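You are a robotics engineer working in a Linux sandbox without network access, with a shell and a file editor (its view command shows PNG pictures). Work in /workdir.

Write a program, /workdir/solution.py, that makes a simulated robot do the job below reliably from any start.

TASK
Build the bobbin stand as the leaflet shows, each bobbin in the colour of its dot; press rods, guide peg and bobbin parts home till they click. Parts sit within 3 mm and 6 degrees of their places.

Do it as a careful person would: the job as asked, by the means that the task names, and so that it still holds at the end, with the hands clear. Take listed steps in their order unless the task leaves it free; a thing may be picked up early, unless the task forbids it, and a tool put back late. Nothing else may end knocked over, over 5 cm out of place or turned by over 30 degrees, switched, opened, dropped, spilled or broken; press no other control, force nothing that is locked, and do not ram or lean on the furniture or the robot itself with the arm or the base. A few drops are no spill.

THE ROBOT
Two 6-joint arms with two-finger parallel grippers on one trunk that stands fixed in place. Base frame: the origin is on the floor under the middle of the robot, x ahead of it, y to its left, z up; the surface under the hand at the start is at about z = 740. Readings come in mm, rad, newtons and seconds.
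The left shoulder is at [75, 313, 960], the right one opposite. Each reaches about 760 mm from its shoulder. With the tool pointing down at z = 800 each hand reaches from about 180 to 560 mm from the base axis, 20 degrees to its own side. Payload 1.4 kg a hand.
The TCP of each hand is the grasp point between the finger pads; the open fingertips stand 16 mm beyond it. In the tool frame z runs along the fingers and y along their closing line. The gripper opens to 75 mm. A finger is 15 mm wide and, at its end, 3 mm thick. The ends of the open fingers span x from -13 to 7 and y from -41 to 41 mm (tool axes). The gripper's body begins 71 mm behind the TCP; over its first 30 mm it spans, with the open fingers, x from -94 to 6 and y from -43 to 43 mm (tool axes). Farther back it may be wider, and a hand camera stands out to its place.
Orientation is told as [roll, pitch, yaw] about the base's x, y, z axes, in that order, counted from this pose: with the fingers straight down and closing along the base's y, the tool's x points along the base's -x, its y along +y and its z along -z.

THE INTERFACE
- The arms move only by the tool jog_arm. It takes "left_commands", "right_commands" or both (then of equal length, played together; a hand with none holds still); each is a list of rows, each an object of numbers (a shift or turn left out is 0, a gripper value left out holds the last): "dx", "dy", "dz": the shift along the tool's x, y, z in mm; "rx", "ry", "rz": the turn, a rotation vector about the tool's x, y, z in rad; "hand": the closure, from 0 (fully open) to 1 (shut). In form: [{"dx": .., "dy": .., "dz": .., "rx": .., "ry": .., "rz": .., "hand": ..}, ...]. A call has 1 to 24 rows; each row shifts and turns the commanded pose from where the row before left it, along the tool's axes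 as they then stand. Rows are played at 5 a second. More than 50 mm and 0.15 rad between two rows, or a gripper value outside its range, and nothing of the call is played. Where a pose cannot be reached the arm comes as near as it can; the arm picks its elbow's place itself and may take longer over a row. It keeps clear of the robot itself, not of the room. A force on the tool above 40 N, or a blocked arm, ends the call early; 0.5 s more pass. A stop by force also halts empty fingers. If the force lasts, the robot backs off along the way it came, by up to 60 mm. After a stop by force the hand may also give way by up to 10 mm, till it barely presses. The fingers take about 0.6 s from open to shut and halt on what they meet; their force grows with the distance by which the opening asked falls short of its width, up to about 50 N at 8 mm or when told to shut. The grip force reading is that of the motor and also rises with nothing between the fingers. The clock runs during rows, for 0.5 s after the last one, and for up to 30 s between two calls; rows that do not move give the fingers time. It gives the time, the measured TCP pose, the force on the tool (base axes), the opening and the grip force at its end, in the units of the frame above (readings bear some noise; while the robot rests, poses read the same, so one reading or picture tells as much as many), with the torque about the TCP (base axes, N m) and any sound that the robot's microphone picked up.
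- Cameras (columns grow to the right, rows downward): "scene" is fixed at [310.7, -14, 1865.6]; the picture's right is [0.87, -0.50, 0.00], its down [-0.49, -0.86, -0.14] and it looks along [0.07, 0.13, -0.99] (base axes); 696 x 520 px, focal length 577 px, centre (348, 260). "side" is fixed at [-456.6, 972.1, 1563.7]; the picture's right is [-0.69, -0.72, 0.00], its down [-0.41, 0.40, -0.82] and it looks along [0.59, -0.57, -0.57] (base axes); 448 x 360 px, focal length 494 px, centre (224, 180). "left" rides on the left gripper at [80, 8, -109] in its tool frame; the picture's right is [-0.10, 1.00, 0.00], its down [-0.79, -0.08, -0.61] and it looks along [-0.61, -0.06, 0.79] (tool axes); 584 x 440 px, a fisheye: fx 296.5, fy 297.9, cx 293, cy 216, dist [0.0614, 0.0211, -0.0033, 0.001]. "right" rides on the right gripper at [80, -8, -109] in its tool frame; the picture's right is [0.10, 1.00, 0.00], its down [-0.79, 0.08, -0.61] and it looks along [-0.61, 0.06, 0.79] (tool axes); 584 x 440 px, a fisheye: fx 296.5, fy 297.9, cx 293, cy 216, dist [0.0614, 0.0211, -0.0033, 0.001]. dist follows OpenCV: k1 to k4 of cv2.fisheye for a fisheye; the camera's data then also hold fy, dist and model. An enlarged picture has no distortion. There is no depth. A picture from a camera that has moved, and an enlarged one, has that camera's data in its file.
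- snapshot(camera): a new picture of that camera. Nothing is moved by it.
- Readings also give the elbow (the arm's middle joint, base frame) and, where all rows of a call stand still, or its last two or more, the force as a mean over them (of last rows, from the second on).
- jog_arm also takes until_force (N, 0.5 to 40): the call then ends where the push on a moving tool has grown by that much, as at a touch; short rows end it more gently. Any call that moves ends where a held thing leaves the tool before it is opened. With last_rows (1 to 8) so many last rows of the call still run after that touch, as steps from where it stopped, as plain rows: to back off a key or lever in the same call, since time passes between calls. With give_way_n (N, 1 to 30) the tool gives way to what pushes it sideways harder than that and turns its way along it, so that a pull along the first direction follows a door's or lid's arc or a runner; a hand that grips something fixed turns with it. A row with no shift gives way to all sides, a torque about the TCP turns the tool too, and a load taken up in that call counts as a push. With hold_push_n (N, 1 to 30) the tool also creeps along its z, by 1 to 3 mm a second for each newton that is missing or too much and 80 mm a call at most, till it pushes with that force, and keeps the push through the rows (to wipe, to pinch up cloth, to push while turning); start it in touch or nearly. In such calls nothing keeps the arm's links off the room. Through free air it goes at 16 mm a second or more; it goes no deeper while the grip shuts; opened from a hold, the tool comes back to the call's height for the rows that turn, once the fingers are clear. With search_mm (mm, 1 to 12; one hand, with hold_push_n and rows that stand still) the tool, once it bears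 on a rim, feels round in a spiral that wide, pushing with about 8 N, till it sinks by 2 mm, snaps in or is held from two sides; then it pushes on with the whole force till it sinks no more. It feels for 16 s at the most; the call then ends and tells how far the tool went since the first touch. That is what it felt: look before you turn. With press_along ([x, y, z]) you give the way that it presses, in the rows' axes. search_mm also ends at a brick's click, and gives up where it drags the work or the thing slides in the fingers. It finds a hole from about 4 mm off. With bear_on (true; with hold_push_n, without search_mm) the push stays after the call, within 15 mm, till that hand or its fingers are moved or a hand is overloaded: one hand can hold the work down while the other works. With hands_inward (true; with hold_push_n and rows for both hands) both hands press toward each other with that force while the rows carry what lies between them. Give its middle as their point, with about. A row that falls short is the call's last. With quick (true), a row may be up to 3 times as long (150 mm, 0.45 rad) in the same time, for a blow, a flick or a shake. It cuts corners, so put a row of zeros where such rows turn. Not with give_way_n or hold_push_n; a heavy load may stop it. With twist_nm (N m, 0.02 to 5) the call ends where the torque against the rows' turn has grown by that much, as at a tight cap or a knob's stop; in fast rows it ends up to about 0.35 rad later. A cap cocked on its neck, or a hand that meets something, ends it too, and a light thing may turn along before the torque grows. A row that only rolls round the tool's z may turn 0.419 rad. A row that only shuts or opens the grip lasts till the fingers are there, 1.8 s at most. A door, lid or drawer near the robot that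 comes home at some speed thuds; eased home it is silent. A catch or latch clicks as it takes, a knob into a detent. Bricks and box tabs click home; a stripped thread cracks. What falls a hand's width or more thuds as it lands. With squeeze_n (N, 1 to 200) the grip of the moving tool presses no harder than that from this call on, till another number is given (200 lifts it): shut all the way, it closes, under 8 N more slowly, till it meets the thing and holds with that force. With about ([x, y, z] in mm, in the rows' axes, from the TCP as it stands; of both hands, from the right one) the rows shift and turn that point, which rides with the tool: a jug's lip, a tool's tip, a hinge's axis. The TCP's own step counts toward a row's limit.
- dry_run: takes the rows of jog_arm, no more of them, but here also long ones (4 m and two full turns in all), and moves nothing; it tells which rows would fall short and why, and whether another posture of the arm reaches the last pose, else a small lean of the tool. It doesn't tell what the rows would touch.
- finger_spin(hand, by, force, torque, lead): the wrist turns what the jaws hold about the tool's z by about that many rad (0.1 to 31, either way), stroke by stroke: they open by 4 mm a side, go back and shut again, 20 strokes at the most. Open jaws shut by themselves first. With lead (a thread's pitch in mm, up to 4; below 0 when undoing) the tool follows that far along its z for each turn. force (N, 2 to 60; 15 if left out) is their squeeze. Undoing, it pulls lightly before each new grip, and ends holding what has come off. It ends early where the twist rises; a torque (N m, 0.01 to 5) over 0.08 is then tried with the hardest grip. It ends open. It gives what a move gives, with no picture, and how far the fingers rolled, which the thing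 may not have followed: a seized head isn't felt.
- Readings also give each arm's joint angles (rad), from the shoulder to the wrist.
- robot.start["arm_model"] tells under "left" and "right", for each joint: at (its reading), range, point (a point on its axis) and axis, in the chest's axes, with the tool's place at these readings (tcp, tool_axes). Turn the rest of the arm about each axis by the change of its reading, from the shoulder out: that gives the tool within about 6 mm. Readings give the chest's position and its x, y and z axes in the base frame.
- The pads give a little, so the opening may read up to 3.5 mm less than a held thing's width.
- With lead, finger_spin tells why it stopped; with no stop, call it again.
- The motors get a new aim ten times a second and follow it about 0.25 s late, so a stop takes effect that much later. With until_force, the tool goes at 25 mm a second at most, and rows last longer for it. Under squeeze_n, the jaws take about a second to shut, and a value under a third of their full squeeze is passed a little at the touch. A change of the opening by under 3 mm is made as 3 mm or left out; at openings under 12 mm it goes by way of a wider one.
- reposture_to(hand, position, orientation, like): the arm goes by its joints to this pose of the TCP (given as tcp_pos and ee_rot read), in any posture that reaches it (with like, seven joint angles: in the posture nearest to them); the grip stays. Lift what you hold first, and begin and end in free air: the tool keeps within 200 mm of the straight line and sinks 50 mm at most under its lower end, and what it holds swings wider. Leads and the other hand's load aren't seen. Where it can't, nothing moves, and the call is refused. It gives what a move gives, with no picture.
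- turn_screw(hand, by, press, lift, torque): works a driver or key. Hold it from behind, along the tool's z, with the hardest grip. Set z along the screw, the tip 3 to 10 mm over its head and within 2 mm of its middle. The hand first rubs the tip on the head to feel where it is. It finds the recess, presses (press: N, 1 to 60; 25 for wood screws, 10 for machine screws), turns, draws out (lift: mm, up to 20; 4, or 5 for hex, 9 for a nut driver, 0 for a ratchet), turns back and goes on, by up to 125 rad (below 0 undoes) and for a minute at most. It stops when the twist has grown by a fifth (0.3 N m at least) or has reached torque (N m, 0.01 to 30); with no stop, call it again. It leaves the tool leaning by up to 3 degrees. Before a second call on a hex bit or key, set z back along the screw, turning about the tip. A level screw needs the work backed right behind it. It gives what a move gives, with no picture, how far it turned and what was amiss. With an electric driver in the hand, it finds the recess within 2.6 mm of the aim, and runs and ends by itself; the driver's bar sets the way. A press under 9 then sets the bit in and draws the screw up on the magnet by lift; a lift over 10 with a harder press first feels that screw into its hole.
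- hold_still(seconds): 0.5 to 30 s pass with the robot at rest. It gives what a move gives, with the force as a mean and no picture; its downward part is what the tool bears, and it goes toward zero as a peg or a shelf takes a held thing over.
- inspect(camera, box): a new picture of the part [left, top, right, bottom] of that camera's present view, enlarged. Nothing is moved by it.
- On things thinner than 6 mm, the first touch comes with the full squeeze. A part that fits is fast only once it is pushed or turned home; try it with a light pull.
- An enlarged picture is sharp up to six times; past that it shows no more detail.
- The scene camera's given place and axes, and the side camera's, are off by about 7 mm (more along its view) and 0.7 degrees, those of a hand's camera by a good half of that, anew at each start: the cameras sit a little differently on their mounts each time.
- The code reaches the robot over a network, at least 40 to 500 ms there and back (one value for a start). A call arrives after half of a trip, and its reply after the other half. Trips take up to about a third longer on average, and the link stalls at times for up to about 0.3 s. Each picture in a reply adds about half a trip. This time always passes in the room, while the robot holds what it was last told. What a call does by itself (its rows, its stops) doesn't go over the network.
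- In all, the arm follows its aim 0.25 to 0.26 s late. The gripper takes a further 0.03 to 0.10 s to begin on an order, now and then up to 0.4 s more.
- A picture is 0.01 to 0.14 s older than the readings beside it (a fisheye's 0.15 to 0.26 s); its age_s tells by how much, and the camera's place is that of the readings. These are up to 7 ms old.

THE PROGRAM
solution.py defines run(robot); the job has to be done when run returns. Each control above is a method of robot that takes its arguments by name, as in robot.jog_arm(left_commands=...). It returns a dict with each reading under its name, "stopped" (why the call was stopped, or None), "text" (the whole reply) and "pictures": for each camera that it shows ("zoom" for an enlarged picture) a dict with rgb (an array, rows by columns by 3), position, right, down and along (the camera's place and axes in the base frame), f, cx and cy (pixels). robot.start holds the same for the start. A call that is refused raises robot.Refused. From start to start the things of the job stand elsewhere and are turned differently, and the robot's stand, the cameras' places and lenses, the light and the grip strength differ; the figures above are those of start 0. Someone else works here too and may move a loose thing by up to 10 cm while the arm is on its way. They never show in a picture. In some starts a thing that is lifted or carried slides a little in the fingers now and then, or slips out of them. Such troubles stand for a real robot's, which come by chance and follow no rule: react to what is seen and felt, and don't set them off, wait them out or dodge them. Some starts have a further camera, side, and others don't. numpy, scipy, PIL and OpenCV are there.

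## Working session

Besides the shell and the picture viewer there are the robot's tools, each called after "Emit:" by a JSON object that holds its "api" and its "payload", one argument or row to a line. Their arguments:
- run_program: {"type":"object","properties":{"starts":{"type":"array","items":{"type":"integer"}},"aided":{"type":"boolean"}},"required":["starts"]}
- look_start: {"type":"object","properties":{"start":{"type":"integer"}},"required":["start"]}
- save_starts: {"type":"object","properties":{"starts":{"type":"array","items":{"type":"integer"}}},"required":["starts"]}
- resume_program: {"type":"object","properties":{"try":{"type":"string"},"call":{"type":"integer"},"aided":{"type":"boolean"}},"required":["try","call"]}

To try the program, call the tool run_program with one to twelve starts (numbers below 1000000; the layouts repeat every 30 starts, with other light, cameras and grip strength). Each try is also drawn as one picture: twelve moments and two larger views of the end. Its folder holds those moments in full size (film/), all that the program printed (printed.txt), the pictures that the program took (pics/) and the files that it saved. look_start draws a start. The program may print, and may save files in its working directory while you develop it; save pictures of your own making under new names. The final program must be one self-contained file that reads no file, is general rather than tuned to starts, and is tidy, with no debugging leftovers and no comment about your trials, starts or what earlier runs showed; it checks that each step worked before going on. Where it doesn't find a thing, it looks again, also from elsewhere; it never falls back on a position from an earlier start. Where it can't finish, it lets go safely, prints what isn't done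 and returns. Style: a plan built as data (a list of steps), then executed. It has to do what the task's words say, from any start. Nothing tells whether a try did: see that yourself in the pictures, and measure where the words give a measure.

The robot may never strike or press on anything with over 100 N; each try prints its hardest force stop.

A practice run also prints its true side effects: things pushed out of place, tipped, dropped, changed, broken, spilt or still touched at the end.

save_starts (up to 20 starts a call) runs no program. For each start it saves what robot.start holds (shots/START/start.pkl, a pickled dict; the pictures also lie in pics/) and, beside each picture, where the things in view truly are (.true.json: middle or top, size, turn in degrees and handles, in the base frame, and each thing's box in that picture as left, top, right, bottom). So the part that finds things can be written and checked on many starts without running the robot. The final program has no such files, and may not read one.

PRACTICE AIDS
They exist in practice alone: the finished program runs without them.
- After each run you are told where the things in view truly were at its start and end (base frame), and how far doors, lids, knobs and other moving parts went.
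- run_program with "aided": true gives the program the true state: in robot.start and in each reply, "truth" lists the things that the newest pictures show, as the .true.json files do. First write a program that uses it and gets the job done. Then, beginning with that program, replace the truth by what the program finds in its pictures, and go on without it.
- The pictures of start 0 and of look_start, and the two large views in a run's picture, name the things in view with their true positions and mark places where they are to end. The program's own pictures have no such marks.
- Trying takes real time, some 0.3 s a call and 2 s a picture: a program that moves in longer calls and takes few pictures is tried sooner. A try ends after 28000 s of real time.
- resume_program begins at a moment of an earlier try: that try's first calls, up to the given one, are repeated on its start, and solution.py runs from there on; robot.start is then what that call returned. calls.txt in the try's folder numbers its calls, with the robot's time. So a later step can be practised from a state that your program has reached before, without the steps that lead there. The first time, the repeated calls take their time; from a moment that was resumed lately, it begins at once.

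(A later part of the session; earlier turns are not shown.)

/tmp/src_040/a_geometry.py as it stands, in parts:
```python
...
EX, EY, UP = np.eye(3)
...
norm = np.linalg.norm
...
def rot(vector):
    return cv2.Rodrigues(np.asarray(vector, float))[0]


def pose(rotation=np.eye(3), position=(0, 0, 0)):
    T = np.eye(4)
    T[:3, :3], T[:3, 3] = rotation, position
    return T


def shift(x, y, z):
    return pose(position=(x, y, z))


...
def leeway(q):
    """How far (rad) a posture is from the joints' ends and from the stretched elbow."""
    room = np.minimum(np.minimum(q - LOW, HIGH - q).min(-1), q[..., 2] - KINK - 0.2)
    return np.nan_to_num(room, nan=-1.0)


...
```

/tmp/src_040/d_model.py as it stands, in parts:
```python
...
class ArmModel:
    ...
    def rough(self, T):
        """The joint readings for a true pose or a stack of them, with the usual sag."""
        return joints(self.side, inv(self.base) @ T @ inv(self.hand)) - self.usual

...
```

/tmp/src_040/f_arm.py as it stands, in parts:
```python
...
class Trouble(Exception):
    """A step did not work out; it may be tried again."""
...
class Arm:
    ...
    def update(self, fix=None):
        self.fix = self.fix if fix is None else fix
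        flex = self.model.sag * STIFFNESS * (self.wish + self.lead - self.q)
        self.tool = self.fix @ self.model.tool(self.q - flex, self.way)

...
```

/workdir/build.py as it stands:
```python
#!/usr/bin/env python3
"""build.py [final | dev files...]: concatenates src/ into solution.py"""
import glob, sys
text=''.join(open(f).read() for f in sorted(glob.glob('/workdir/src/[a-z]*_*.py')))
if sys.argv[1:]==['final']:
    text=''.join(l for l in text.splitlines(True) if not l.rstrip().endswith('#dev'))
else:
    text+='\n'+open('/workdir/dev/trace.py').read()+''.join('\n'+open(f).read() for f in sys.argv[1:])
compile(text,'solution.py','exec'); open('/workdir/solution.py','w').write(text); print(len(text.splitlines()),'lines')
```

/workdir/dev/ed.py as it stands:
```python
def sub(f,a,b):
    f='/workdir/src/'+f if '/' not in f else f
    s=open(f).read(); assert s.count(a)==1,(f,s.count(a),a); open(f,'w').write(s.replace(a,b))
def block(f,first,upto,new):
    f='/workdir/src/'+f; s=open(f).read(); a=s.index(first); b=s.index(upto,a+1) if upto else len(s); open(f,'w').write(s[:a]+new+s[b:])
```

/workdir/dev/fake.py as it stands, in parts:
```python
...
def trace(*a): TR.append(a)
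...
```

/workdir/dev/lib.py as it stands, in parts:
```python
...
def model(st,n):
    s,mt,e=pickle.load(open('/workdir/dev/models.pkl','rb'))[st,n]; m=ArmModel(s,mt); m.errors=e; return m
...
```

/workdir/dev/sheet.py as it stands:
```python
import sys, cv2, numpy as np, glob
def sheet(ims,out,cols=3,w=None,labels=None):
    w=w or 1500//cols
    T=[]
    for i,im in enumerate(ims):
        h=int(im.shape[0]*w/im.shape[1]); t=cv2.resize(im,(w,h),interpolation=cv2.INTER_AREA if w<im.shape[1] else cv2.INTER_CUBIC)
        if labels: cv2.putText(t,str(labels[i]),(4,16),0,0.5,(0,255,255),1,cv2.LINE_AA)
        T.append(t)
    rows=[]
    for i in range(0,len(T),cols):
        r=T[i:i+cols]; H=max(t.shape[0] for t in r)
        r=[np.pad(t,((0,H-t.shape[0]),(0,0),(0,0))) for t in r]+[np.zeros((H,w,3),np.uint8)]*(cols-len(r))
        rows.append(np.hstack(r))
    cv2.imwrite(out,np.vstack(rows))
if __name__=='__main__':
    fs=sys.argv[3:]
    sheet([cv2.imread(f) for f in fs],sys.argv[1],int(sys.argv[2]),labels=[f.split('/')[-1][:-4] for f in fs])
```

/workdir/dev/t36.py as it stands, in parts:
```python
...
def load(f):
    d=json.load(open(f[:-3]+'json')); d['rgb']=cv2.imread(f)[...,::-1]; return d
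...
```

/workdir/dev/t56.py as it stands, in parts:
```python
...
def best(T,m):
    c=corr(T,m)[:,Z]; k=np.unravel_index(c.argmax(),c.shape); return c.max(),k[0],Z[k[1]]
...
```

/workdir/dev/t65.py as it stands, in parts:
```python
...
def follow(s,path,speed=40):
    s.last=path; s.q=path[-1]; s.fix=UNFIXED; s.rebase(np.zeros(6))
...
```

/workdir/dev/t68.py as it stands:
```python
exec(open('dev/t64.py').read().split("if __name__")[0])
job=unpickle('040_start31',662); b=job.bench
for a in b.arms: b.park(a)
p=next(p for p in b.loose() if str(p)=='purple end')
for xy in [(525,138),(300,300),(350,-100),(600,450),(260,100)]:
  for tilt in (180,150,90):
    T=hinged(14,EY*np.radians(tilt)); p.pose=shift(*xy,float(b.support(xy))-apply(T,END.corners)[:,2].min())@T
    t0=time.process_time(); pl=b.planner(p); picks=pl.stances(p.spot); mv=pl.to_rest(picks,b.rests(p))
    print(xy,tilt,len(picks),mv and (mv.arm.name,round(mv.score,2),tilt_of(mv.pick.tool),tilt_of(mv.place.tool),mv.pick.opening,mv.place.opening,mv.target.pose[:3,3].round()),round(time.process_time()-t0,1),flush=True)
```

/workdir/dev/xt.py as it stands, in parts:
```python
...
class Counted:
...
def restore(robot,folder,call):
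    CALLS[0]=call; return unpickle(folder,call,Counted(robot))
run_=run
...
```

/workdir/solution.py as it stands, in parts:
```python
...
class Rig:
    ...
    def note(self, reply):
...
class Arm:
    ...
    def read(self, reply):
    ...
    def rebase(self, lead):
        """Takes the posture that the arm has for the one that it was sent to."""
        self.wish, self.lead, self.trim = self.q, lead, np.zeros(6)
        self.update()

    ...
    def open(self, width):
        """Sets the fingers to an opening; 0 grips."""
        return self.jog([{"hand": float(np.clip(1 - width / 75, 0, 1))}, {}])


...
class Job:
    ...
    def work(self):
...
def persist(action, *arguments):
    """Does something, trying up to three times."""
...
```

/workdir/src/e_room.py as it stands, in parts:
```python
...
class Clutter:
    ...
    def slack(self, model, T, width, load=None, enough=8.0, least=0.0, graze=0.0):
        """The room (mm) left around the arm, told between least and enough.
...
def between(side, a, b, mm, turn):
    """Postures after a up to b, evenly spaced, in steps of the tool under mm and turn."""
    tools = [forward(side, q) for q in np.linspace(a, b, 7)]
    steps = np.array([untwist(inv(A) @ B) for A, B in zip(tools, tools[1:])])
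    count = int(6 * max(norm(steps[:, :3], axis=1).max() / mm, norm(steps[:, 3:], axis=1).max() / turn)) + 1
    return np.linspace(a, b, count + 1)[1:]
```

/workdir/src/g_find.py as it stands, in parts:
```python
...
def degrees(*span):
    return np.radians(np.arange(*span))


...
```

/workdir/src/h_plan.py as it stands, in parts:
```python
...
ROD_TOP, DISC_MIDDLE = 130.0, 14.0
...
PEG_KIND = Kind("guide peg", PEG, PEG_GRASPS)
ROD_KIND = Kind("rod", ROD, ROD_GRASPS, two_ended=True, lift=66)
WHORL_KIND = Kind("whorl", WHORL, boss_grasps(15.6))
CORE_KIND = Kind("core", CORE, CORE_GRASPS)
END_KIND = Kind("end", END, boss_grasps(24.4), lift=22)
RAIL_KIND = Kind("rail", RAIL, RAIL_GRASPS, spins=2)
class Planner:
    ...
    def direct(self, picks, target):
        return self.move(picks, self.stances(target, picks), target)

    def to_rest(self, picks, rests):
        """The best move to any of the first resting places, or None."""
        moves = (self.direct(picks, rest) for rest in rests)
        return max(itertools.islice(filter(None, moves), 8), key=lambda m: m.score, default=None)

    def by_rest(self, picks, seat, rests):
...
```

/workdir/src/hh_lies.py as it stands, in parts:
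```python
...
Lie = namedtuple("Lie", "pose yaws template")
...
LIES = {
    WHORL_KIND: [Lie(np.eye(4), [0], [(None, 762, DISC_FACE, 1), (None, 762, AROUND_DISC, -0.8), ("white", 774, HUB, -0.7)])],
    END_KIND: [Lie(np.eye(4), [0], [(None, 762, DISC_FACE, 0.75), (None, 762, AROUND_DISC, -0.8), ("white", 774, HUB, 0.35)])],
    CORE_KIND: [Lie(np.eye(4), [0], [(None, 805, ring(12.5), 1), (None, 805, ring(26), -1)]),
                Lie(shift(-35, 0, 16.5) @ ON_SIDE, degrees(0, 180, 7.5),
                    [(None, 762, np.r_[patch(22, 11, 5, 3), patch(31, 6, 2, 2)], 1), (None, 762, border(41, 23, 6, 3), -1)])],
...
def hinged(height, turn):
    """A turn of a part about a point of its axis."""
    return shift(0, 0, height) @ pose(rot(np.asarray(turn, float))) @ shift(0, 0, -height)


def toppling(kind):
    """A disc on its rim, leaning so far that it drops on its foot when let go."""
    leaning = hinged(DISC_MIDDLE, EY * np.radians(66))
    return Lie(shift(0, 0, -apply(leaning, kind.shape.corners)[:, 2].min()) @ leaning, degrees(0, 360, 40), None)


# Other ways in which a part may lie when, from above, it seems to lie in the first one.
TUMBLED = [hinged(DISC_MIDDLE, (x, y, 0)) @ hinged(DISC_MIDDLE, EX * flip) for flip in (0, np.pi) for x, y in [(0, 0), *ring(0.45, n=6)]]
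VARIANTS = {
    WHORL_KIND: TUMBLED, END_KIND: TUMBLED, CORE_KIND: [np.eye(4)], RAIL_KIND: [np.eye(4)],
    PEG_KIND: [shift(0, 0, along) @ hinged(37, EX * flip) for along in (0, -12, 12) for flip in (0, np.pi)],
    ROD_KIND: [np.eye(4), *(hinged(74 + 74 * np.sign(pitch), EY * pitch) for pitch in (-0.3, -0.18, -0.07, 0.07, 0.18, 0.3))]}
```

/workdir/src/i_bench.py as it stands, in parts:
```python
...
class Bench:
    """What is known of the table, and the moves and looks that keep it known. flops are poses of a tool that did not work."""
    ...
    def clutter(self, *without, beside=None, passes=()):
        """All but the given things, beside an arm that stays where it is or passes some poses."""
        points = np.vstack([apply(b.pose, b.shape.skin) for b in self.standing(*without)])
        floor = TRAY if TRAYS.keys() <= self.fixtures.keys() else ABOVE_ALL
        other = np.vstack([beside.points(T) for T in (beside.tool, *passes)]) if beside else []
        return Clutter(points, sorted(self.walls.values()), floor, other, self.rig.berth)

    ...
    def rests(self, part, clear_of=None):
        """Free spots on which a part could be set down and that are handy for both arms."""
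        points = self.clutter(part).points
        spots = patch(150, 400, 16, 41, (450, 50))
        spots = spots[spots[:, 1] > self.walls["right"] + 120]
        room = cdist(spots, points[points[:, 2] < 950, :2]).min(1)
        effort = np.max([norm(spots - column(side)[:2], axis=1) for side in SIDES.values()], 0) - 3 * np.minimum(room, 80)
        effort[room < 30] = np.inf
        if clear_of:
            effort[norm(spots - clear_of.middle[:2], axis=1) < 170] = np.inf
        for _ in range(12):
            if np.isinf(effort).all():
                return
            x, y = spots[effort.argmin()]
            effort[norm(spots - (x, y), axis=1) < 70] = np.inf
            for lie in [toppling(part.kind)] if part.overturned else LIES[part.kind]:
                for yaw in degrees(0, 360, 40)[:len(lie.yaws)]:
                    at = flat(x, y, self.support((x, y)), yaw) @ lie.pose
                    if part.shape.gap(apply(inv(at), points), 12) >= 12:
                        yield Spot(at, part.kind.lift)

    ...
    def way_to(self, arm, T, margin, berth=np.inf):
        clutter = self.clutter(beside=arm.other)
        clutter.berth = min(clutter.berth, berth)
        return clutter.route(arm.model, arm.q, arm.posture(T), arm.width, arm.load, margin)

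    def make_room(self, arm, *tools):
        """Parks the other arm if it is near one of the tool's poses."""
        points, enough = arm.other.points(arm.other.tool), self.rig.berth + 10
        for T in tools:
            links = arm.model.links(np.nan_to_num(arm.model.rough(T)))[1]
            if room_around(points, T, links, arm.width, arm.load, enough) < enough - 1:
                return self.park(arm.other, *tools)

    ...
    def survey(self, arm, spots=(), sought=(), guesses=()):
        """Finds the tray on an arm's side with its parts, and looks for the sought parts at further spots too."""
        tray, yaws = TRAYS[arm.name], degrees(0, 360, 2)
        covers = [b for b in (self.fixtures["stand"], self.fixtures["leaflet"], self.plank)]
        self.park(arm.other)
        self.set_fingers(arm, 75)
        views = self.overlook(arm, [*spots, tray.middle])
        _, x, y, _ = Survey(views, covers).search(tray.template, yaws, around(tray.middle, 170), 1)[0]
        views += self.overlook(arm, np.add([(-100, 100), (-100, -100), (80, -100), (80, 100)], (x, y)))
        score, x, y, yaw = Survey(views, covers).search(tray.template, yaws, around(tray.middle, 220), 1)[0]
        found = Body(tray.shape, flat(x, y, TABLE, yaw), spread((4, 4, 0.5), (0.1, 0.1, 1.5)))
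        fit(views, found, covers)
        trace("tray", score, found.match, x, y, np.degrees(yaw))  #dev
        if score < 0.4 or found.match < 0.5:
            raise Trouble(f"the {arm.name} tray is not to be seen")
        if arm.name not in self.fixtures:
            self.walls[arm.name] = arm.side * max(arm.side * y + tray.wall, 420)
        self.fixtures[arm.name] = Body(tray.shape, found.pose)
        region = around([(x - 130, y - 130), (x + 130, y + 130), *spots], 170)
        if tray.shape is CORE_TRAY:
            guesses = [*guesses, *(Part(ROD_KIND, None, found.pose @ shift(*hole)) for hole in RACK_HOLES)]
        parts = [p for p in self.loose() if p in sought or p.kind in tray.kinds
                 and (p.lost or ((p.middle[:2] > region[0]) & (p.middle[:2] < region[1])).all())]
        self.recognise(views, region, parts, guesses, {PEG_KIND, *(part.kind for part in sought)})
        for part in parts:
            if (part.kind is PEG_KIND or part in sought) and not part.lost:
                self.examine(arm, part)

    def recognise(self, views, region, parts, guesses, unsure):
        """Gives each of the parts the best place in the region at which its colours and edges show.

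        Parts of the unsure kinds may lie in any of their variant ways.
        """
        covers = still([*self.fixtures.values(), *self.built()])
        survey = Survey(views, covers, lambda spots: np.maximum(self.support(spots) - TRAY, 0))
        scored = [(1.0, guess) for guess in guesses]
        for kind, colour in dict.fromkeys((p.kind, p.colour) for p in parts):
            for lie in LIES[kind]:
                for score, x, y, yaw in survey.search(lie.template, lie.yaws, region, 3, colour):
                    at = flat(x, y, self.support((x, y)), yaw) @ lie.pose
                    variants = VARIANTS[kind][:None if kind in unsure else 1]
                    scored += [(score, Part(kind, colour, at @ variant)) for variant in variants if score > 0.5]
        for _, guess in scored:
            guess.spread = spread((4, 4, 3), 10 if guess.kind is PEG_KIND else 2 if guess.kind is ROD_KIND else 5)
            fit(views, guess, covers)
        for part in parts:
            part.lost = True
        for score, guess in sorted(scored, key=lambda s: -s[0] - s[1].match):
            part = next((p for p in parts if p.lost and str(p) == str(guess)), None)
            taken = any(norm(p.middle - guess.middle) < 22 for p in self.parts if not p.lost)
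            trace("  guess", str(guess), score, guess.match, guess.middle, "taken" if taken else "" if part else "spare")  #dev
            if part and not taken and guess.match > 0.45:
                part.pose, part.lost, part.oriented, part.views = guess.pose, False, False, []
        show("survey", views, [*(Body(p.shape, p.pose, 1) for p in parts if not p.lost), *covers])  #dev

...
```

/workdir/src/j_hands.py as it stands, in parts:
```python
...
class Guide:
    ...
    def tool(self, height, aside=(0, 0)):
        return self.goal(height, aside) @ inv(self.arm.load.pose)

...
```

```bash
cd /workdir; cat > /tmp/e5.py <<'EOF'
import sys; sys.path.insert(0,'dev')
from ed import *
block('hh_lies.py','def toppling','# Other ways','''LEANING = hinged(DISC_MIDDLE, EY * np.radians(72))
TOPPLING = [Lie(shift(0, 0, up - DISC_MIDDLE) @ LEANING, degrees(0, 360, 40), None) for up in (32, 40, 48, 56, 64)]
''')
sub('hh_lies.py','LEANING = hinged','# A disc on its rim or a little higher, leaning so far that it drops on its foot when let go.\nLEANING = hinged')
sub('i_bench.py','[toppling(part.kind)] if part.overturned','TOPPLING if part.overturned')
sub('h_plan.py','''        """The best move to any of the first resting places, or None."""
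        moves = (self.direct(picks, rest) for rest in rests)
        return max(itertools.islice(filter(None, moves), 8), key=lambda m: m.score, default=None)
''','''        """The best move to one of the first resting places that can be reached, the lower the better, or None."""
        moves = filter(None, (self.direct(picks, rest) for rest in rests))
        return max(itertools.islice(moves, 16), key=lambda m: m.score - m.target.pose[2, 3] / 12, default=None)
''')
EOF
python /tmp/e5.py; sed -i 's/(260,100)\]/(260,-200),(420,520)]/' dev/t68.py; python dev/t68.py
```

```text
  FOLLOW left 2 [ 309.  309. 1011.]
  FOLLOW right 3 [ 309. -310. 1011.]
(525, 138) 180 12 ('left', np.float64(-0.37), 54, -54, 75, 75, array([318., 303., 790.])) 3.6
(525, 138) 150 11 ('left', np.float64(-1.35), -12, 72, 75, 75, array([527., 150., 800.])) 5.0
(525, 138) 90 10 ('left', np.float64(-0.24), 9, 27, 75, 75, array([298., -77., 768.])) 3.4
(300, 300) 180 12 ('right', np.float64(-0.21), 54, -54, 75, 75, array([ 318., -257.,  790.])) 4.1
(300, 300) 150 5 ('left', np.float64(-0.2), -24, 54, 75, 75, array([447., -90., 768.])) 8.0
(300, 300) 90 3 ('left', np.float64(-0.01), 0, 18, 75, 75, array([298., -77., 768.])) 1.8
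(350, -100) 180 18 ('right', np.float64(-0.43), 54, -54, 75, 75, array([ 318., -257.,  790.])) 6.8
(350, -100) 150 20 ('right', np.float64(-0.34), -24, 54, 75, 75, array([ 378., -103.,  768.])) 3.9
(350, -100) 90 8 ('right', np.float64(-0.07), 0, 18, 75, 75, array([ 298., -103.,  768.])) 4.2
(600, 450) 180 5 ('left', np.float64(-0.32), 54, -54, 75, 75, array([318., 303., 790.])) 2.6
(600, 450) 150 6 None 2.4
(600, 450) 90 5 ('left', np.float64(-0.02), 27, 45, 75, 75, array([370., -81., 768.])) 5.3
(260, -200) 180 20 ('left', np.float64(-0.44), 54, -54, 75, 75, array([318., 303., 790.])) 4.8
(260, -200) 150 9 ('right', np.float64(-0.14), -33, 45, 75, 75, array([ 298., -103.,  768.])) 4.8
(260, -200) 90 0 None 2.3
(420, 520) 180 10 ('left', np.float64(-0.34), 54, -54, 75, 75, array([318., 303., 790.])) 3.8
(420, 520) 150 9 ('left', np.float64(-2.46), -17, 63, 68, 75, array([447., -90., 776.])) 5.6
(420, 520) 90 7 ('left', np.float64(-0.03), 0, 18, 75, 75, array([298., -77., 768.])) 4.3
```

```bash
cd /workdir; cat > /tmp/e6.py <<'EOF'
import sys; sys.path.insert(0,'dev')
from ed import *
block('hh_lies.py','# A disc on its rim','# Other ways','''# An overturned disc is let go on or above its rim, leaning so far that it drops on its foot; failing that, it is only moved.
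RIGHTING = [Lie(shift(0, 0, up - DISC_MIDDLE) @ hinged(DISC_MIDDLE, EY * np.radians(72)), degrees(0, 360, 40), None)
            for up in (32, 40, 48, 56, 64)]
RIGHTING.append(Lie(shift(0, 0, 2) @ hinged(DISC_MIDDLE, EY * np.pi), [0], None))

''')
sub('i_bench.py','TOPPLING if part.overturned','RIGHTING if part.overturned')
sub('h_plan.py','''that can be reached, the lower the better, or None."""''','''that can be reached, or None; upright and low is best."""''')
sub('h_plan.py','key=lambda m: m.score - m.target.pose[2, 3] / 12, default=None)','default=None,\n                   key=lambda m: m.score + 5 * m.target.pose[2, 2] - m.target.pose[2, 3] / 12)')
EOF
python /tmp/e6.py; python dev/t68.py | sed 's/np.float64//; s/array//' | grep "600\|260\|525"; cat dev/fake.py | head -70
```

```text
(525, 138) 180 12 ('left', (-0.37), 54, -54, 75, 75, ([318., 303., 790.])) 5.0
(525, 138) 150 11 ('left', (-1.35), -12, 72, 75, 75, ([527., 150., 800.])) 7.5
(525, 138) 90 10 ('left', (-0.24), 9, 27, 75, 75, ([298., -77., 768.])) 3.8
(600, 450) 180 5 ('left', (-0.32), 54, -54, 75, 75, ([318., 303., 790.])) 3.9
(600, 450) 150 6 ('left', (-0.01), 30, 0, 75, 75, ([300., -90., 770.])) 4.3
(600, 450) 90 5 ('left', (-0.02), 27, 45, 75, 75, ([370., -81., 768.])) 6.0
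(260, -200) 180 20 ('right', (-0.63), -36, 72, 75, 75, ([447., -90., 800.])) 7.5
(260, -200) 150 9 ('right', (-0.14), -33, 45, 75, 75, ([ 298., -103.,  768.])) 5.2
(260, -200) 90 0 None 2.5
# offline smoke test: ideal arms, no vision, no contact
exec(open('dev/lib.py').read()); exec(open('dev/trace.py').read()); exec(open('dev/xt.py').read())
from truth import things
import traceback, builtins
TR=[]
def trace(*a): TR.append(a)
def checkpoint(j): pass
def show(*a): pass
class Fake:
    class Refused(Exception): pass
    def __init__(s,st):
        s.start=pickle.load(open(f'shots/{st}/start.pkl','rb')); s.T={n:readT(s.start,n) for n in SIDES}; s.w={n:75. for n in SIDES}; s.t=0; s.n=0
    def jog_arm(s,**k):
        s.n+=1
        for n in SIDES:
            for r in k.get(n+'_commands',[]):
                v=np.array([r.get(c,0) for c in ("dx","dy","dz","rx","ry","rz")]); s.t+=.2
                if norm(v[:3])>50 or norm(v[3:])>.15: raise s.Refused(f'row too long {v}')
                s.T[n]=s.T[n]@twist(v)
                if 'hand' in r: s.w[n]=75*(1-r['hand']) if r['hand']<1 else s.job.errand.move.grasp.width-1
        s.t+=.7; out=dict(time=s.t,stopped=None)
        for n in SIDES: out.update({n+'_tcp_pos':s.T[n][:3,3],n+'_ee_rot':Rotation.from_matrix(s.T[n][:3,:3]@FINGERS_DOWN).as_euler('xyz'),n+'_grip_width':s.w[n],n+'_ft_force':[0,0,0],n+'_joint angles':np.zeros(7)})
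        return out
FRICTION=FRICTION*0
Bench.find_plank=lambda s: False
Bench.look_round=Bench.sharpen=Hand.feel=lambda *a: None
def measure(s,part,at,focus): p=Body(part.shape,at); p.match=1; return p
Bench.measure=measure
def hunt(s,part,guesses): part.lost=False
Bench.hunt=hunt
def orient(s,core):
    core.oriented=True
    if abs(core.pose[2,2])<.5 and np.random.rand()<.5: core.pose=core.pose@core.kind.flip
Bench.orient=orient
def push(s,T,point,*forces):
    f=-forces[-1][2]
    if f>=12 or s.held.kind is END_KIND and f==4 and np.random.rand()<.4: s.rig.clicks+=1
    return dict(stopped=None)
Arm.push=push
def layout(s):
    r=Fake(s); T=things(s); job=r.job=Job(r); b=job.bench; b.parts=[]
    if s==0: T.append(dict(name='bobbin core tray',centre=[328,-178,755],yaw=-93))
    b.plank=Body(PLANK,true_pose([t for t in T if 'plank' in t['name']][0])); b.rig.look=lambda *a: b.scene; b.find_leaflet()
    for t in T:
        k=true_kind(t['name'])
        if k: b.parts.append(Part(k,t['name'].split()[0] if k in (WHORL_KIND,CORE_KIND,END_KIND) else None,true_pose(t)))
        elif 'tray' in t['name']: n='right' if 'core' in t['name'] else 'left'; b.fixtures[n]=Body(TRAYS[n].shape,true_pose(t))
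    if 'right' not in b.fixtures:
        rods=np.array([p.middle for p in b.parts if p.kind is ROD_KIND]); rods=rods[np.argsort(-rods[:,1])]; y=heading(rods[-1]-rods[0]); b.fixtures['right']=Body(CORE_TRAY,flat(*rods[1,:2],740,y)@shift(30,-120,0))
    if 'left' not in b.fixtures:
        P=np.array([p.middle for p in b.parts if p.kind in (WHORL_KIND,END_KIND)]); b.fixtures['left']=Body(DISC_TRAY,flat(*(P.min(0)+P.max(0))[:2]/2,740,np.pi/2))
    for n in SIDES: b.walls[n]=SIDES[n]*max(SIDES[n]*b.fixtures[n].pose[1,3]+TRAYS[n].wall,420)
    for st in PLAN:
        if sum(suits(p,st) for p in b.parts)<sum(x.kind is st.kind and x.colour==st.colour for x in PLAN):
            job.todo.remove(st)
    return r,job
if __name__=='__main__':
  for s in map(int,sys.argv[1:]):
    TR.clear(); r,job=layout(s); t0=time.process_time(); lines=[]
    def print(*a): lines.append(' '.join(map(str,a)))
    try: job.work()
    except Trouble as t: lines.append('GIVE UP '+str(t))
    except Exception: traceback.print_exc()
    job.stand_clear()
    hopes=[a[1] for a in TR if a[0]=='watch']
    builtins.print(s,'cpu',round(time.process_time()-t0),'t',round(r.t),'jogs',r.n,'todo',len(job.todo),'watch',len(hopes),np.percentile(hopes,[0,10,50]).round(1),[l for l in lines if not l.startswith('seated')],flush=True)
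```

```bash
cd /workdir; sed -n 674,681p runs/040_start31/calls.txt; cat > dev/x15.py <<'EOF'
def run(robot):
    job=restore(robot,'040_start31',675); rig=job.bench.rig; rig.note(robot.start)
    for a in rig.arms: a.rebase(np.zeros(6))
    persist(job.recover)
    n=len(job.todo); adv=job.advance
    def advance():
        if len(job.todo)<n or rig.time>2100: raise SystemExit
        adv()
    job.advance=advance
    globals()['checkpoint']=lambda j: None
    try: job.work()
    except SystemExit: pass
EOF
./build.py dev/xt.py dev/x15.py; python -c "import ast;ast.parse(open('solution.py').read())"
```

```text
674 1198.3 s jog_arm
675 1198.6 s inspect
676 1204.6 s jog_arm
677 1206.1 s jog_arm
678 1209.5 s jog_arm
679 1211.0 s jog_arm
680 1212.6 s jog_arm
681 1214.2 s jog_arm
2422 lines
```

Emit:
{"api": "resume_program", "payload": {
  "try": "040_start31",
  "call": 678,
  "aided": false
}}

```text
start 31: the program ran to its end; ended at 1499 s after 137 calls; force stops 0; side effects: none; picture: runs/041_start31/film.png
truly, at the start (base frame, mm): bobbin stand plank middle [396.0, 42.0, 755.0], turned -10.0 degrees; orange bobbin whorl middle [259.0, 385.0, 760.0], turned 134.0 degrees; teal bobbin whorl middle [469.0, 257.0, 760.0], turned -60.0 degrees; purple bobbin whorl middle [392.0, 418.0, 760.0], turned 74.0 degrees; beech top rail middle [423.0, -306.0, 756.0], turned -82.0 degrees; white guide peg middle [456.0, -302.0, 755.0], turned 153.0 degrees; steel bobbin rod middle [506.0, -213.0, 820.0], turned -82.0 degrees; orange bobbin core middle [277.0, -320.0, 763.0], turned 5.0 degrees; orange bobbin end middle [537.0, 468.0, 761.0], turned 154.0 degrees; steel bobbin rod middle [513.0, -263.0, 820.0], turned -82.0 degrees; teal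 bobbin core middle [368.0, -266.0, 763.0], turned 106.0 degrees; teal bobbin end middle [502.0, 378.0, 761.0], turned -83.0 degrees; steel bobbin rod middle [520.0, -312.0, 820.0], turned -82.0 degrees; purple bobbin core middle [260.0, -239.0, 762.0], turned 23.0 degrees; purple bobbin end middle [379.0, 282.0, 761.0], turned -173.0 degrees; bobbin core tray middle [398.0, -309.0, 755.0], turned -82.0 degrees
truly, at the end (base frame, mm): bobbin stand plank middle [396.0, 42.0, 755.0], turned -10.0 degrees; orange bobbin whorl middle [311.0, 72.0, 784.0], turned 177.0 degrees; teal bobbin whorl middle [398.0, 58.0, 784.0], turned -52.0 degrees; purple bobbin whorl middle [485.0, 43.0, 784.0], turned -42.0 degrees; beech top rail middle [418.0, -306.0, 756.0], turned -83.0 degrees; white guide peg middle [433.0, -5.0, 787.0], turned -156.0 degrees; steel bobbin rod middle [399.0, 57.0, 826.0], turned -29.0 degrees; orange bobbin core middle [311.0, 72.0, 823.0], turned -138.0 degrees; orange bobbin end middle [537.0, 468.0, 761.0], turned 154.0 degrees; steel bobbin rod middle [485.0, 43.0, 826.0], turned -49.0 degrees; teal bobbin core middle [398.0, 58.0, 823.0], turned -45.0 degrees; teal bobbin end middle [502.0, 378.0, 761.0], turned -83.0 degrees; steel bobbin rod middle [312.0, 72.0, 826.0], turned -9.0 degrees; purple bobbin core middle [485.0, 43.0, 823.0], turned -177.0 degrees; purple bobbin end middle [485.0, 43.0, 863.0], turned -172.0 degrees; bobbin core tray middle [398.0, -309.0, 755.0], turned -82.0 degrees
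seated purple end True 1499
```

```bash
cd /workdir; grep -v "spare$\|^settle\|followed\|^plank\|plank moved" runs/041_start31/trace.txt | sed 's/  */ /g' | head -48 | cut -c1-190; python dev/sheet.py /tmp/s.png 1 runs/041_start31/v*_examine.jpg
```

```text
!! 1209.5 thud stopped in row 12 (left hand): the held thing left the tool; the commanded pose is now the measured one
tray 1.13 0.94 396.0 340.0 98.0
 guess teal end 1.02 0.93 [499.39 379.59 761.37] 
 guess teal end 1.02 0.83 [499.07 379.59 761.25] taken
 guess orange end 0.98 0.86 [533.77 470.06 759.61] 
 guess teal end 1.02 0.71 [499.01 379.12 757.67] taken
 guess teal end 1.02 0.7 [500.41 380.55 760.34] taken
 guess teal end 1.02 0.68 [499.64 380.41 759.45] taken
 guess orange end 0.98 0.69 [534.24 470.21 756.75] taken
 guess teal end 1.02 0.64 [499.86 377.08 760.11] taken
 guess teal end 1.02 0.63 [499.24 379.02 758.46] taken
 guess teal end 1.02 0.63 [499.22 378.08 762.1 ] taken
 guess teal end 1.02 0.63 [500.48 379.56 758.85] taken
 guess teal end 1.02 0.62 [499.07 380.29 760.55] taken
 guess orange end 0.98 0.63 [534.83 469.99 759.02] taken
 guess teal end 1.02 0.57 [499.73 379.33 760.37] taken
 guess teal end 1.02 0.57 [498.72 379.57 761.24] taken
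 guess orange end 0.98 0.6 [534.74 470.32 763.8 ] taken
 guess teal end 1.02 0.56 [498.51 380.56 758.31] taken
 guess orange end 0.98 0.59 [533.76 469.46 758.31] taken
 guess orange end 0.98 0.58 [532.92 469.89 757.92] taken
 guess teal end 1.02 0.54 [500.19 380.35 761.03] taken
 guess orange end 0.98 0.55 [532.63 469.52 755.99] taken
 guess orange end 0.98 0.54 [533.62 470.56 760.45] taken
 guess orange end 0.98 0.52 [531.72 469.51 760.74] taken
 guess orange end 0.98 0.52 [532.55 470.34 760.15] taken
 guess orange end 0.98 0.52 [532.44 469.82 757.74] taken
 guess orange end 0.98 0.49 [531.7 471.85 758.58] taken
 guess orange end 0.98 0.49 [532.08 471.25 756.41] taken
 guess orange end 0.98 0.48 [532.3 468.91 759.87] taken
 guess purple end 0.74 0.66 [531.46 140.35 753.91] 
 guess purple end 0.74 0.65 [531.1 141.4 756.56] taken
 guess purple end 0.74 0.55 [530.54 142.84 752.56] taken
 guess purple end 0.74 0.53 [529.78 143.81 752.54] taken
 guess purple end 0.74 0.52 [528.71 141.55 753.41] taken
 guess purple end 0.74 0.52 [532.3 139.87 754.48] taken
 guess purple end 0.74 0.51 [533.47 140.23 754.49] taken
 guess purple end 0.74 0.5 [530.06 143.75 753.56] taken
 guess purple end 0.74 0.47 [531.12 145.6 751.19] taken
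 guess purple end 0.74 0.45 [528.52 142.22 751.22] taken
 guess purple end 0.74 0.44 [532.5 147.99 750.18] taken
 guess purple end 0.74 0.44 [530.75 144.71 753.7 ] taken
 guess purple end 0.74 0.38 [530.64 147.11 754.63] taken
 guess purple end 0.74 0.36 [529.86 146.07 751.9 ] taken
 pic 1
examine purple end [0.89 0.15 0.28 0.19 0.14 0.14 0.18 0.71 0.13 0.13 0.14 0.13 0.14 0.13] [ 0.02 -3.2 -0.29 0.33 0.68 -0. ] [-0. -0. -1.]
 pic 2
=== purple end right -0.59 54 -54 rest 1269.0
```

View /tmp/s.png

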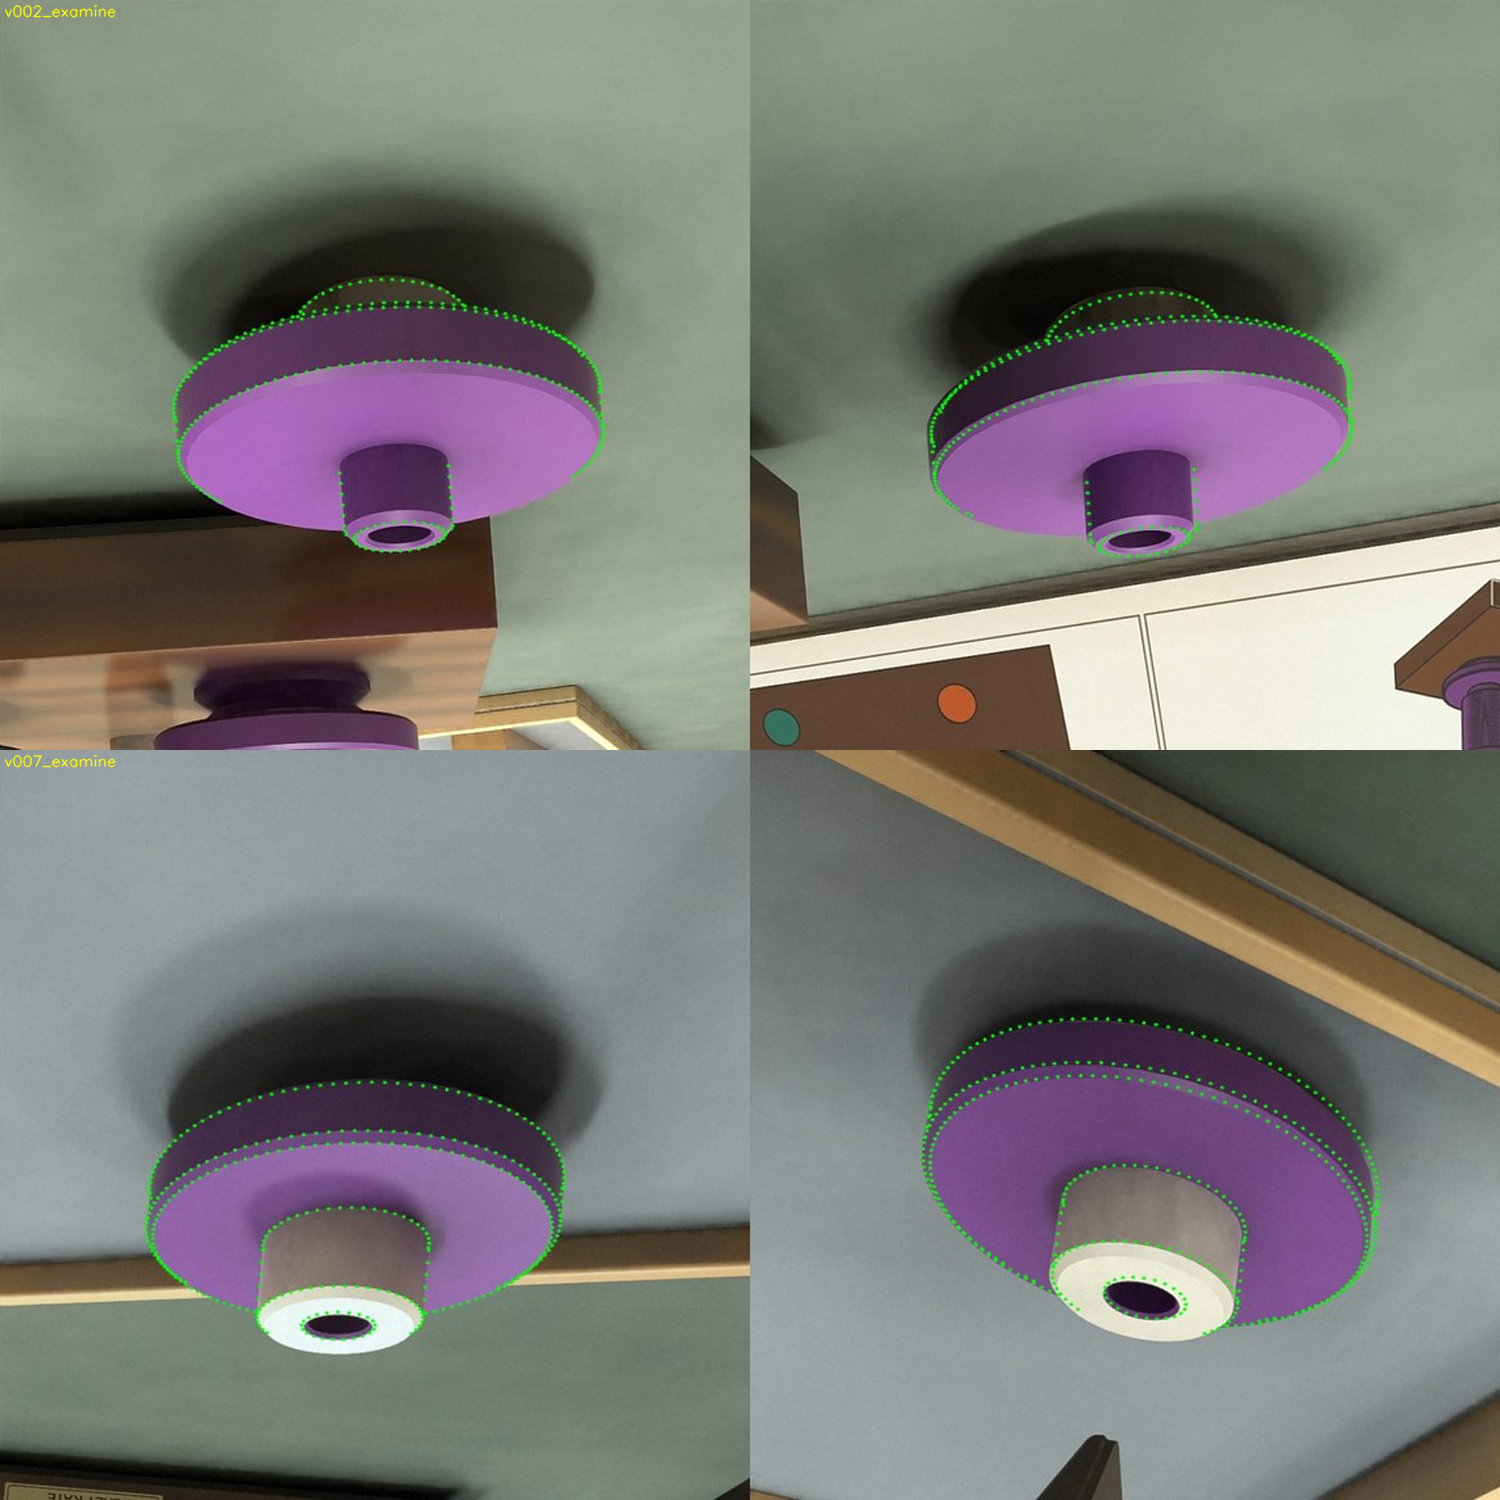

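```bash
cd /workdir; cat > /tmp/e7.py <<'EOF'
import sys; sys.path.insert(0,'dev')
from ed import *
sub('i_bench.py','''        self.recognise(views, region, parts, guesses, {PEG_KIND, *(part.kind for part in sought)})
        for part in parts:
            if (part.kind is PEG_KIND or part in sought) and not part.lost:
''','''        unsure = [part for part in parts if part in sought or part.kind is PEG_KIND]
        self.recognise(views, region, parts, guesses, unsure)
        for part in unsure:
            if not part.lost:
''')
sub('i_bench.py','Parts of the unsure kinds may lie in any of their variant ways.','The unsure parts may lie in any of their variant ways.')
sub('i_bench.py','''            for lie in LIES[kind]:
                for score''','''            variants = VARIANTS[kind][:None if any((p.kind, p.colour) == (kind, colour) for p in unsure) else 1]
            for lie in LIES[kind]:
                for score''')
sub('i_bench.py','''                    variants = VARIANTS[kind][:None if kind in unsure else 1]
''','')
sub('i_bench.py','''            trace("  guess",''','''            if not taken: trace("  guess",''')
EOF
python /tmp/e7.py; cat > dev/x16.py <<'EOF'
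# deliberate drops
PATIENCE=5000
DROP={}
travel_=Bench.travel
def travel(s,arm,T,make_way=True):
    p=arm.held
    if p is not None and make_way and not p.overturned and p.kind in DROP and norm(T[:2,3]-arm.tool[:2,3])>100:
        DROP[p.kind]-=1
        if DROP[p.kind]==0:
            rng=DROP['rng']; s.make_room(arm,T); path=s.way_to(arm,T,12)
            if path:
                fine=np.vstack([between(arm.side,a,b,10,.03) for a,b in zip(path,path[1:])])
                k=max(int(len(fine)*rng.uniform(.2,.9)),2); arm.follow([arm.q,*fine[:k:4],fine[k]])
                if p.kind in (WHORL_KIND,END_KIND) and rng.random()<.7:
                    for _ in range(40):
                        G=shift(0,0,rng.uniform(0,40))@arm.tool@pose(rot(rng.normal(0,1,3)))
                        if (G@arm.load.pose)[2,2]<0.05 and leeway(arm.model.rough(G))>.1 and s.clutter(beside=arm.other).slack(arm.model,G,arm.width,arm.load,15)>=15:
                            with contextlib.suppress(Trouble): travel_(s,arm,G)
                            break
                trace('DROP',str(p),(arm.tool@arm.load.pose)[:3,3],(arm.tool@arm.load.pose)[:3,2])
                arm.open(70); arm.open(0)
                raise Trouble(f'dev drop of the {p}')
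    return travel_(s,arm,T,make_way)
Bench.travel=travel
def run(robot):
    rng=np.random.default_rng(int(abs(robot.start['left_tcp_pos'][0]*1000+robot.start['right_tcp_pos'][1]*10)))
    DROP.update({'rng':rng,WHORL_KIND:int(rng.integers(1,4)),END_KIND:int(rng.integers(1,4))})
    u=rng.random()
    if u<.45: DROP[ROD_KIND]=int(rng.integers(1,4))
    elif u<.65: DROP[PEG_KIND]=1
    else: DROP[CORE_KIND]=int(rng.integers(1,4))
    if rng.random()<.5: DROP[RAIL_KIND]=1
    run_(Counted(robot))
EOF
./build.py dev/xt.py dev/x16.py; timeout 500 python dev/fake.py 5 2>&1 | tail -5; rm -rf /tmp/src_042; cp -r src /tmp/src_042
```

```text
2444 lines
5 cpu 132 t 691 jogs 354 todo 0 watch 30 [-1.3 -1.1  0.4] []
```

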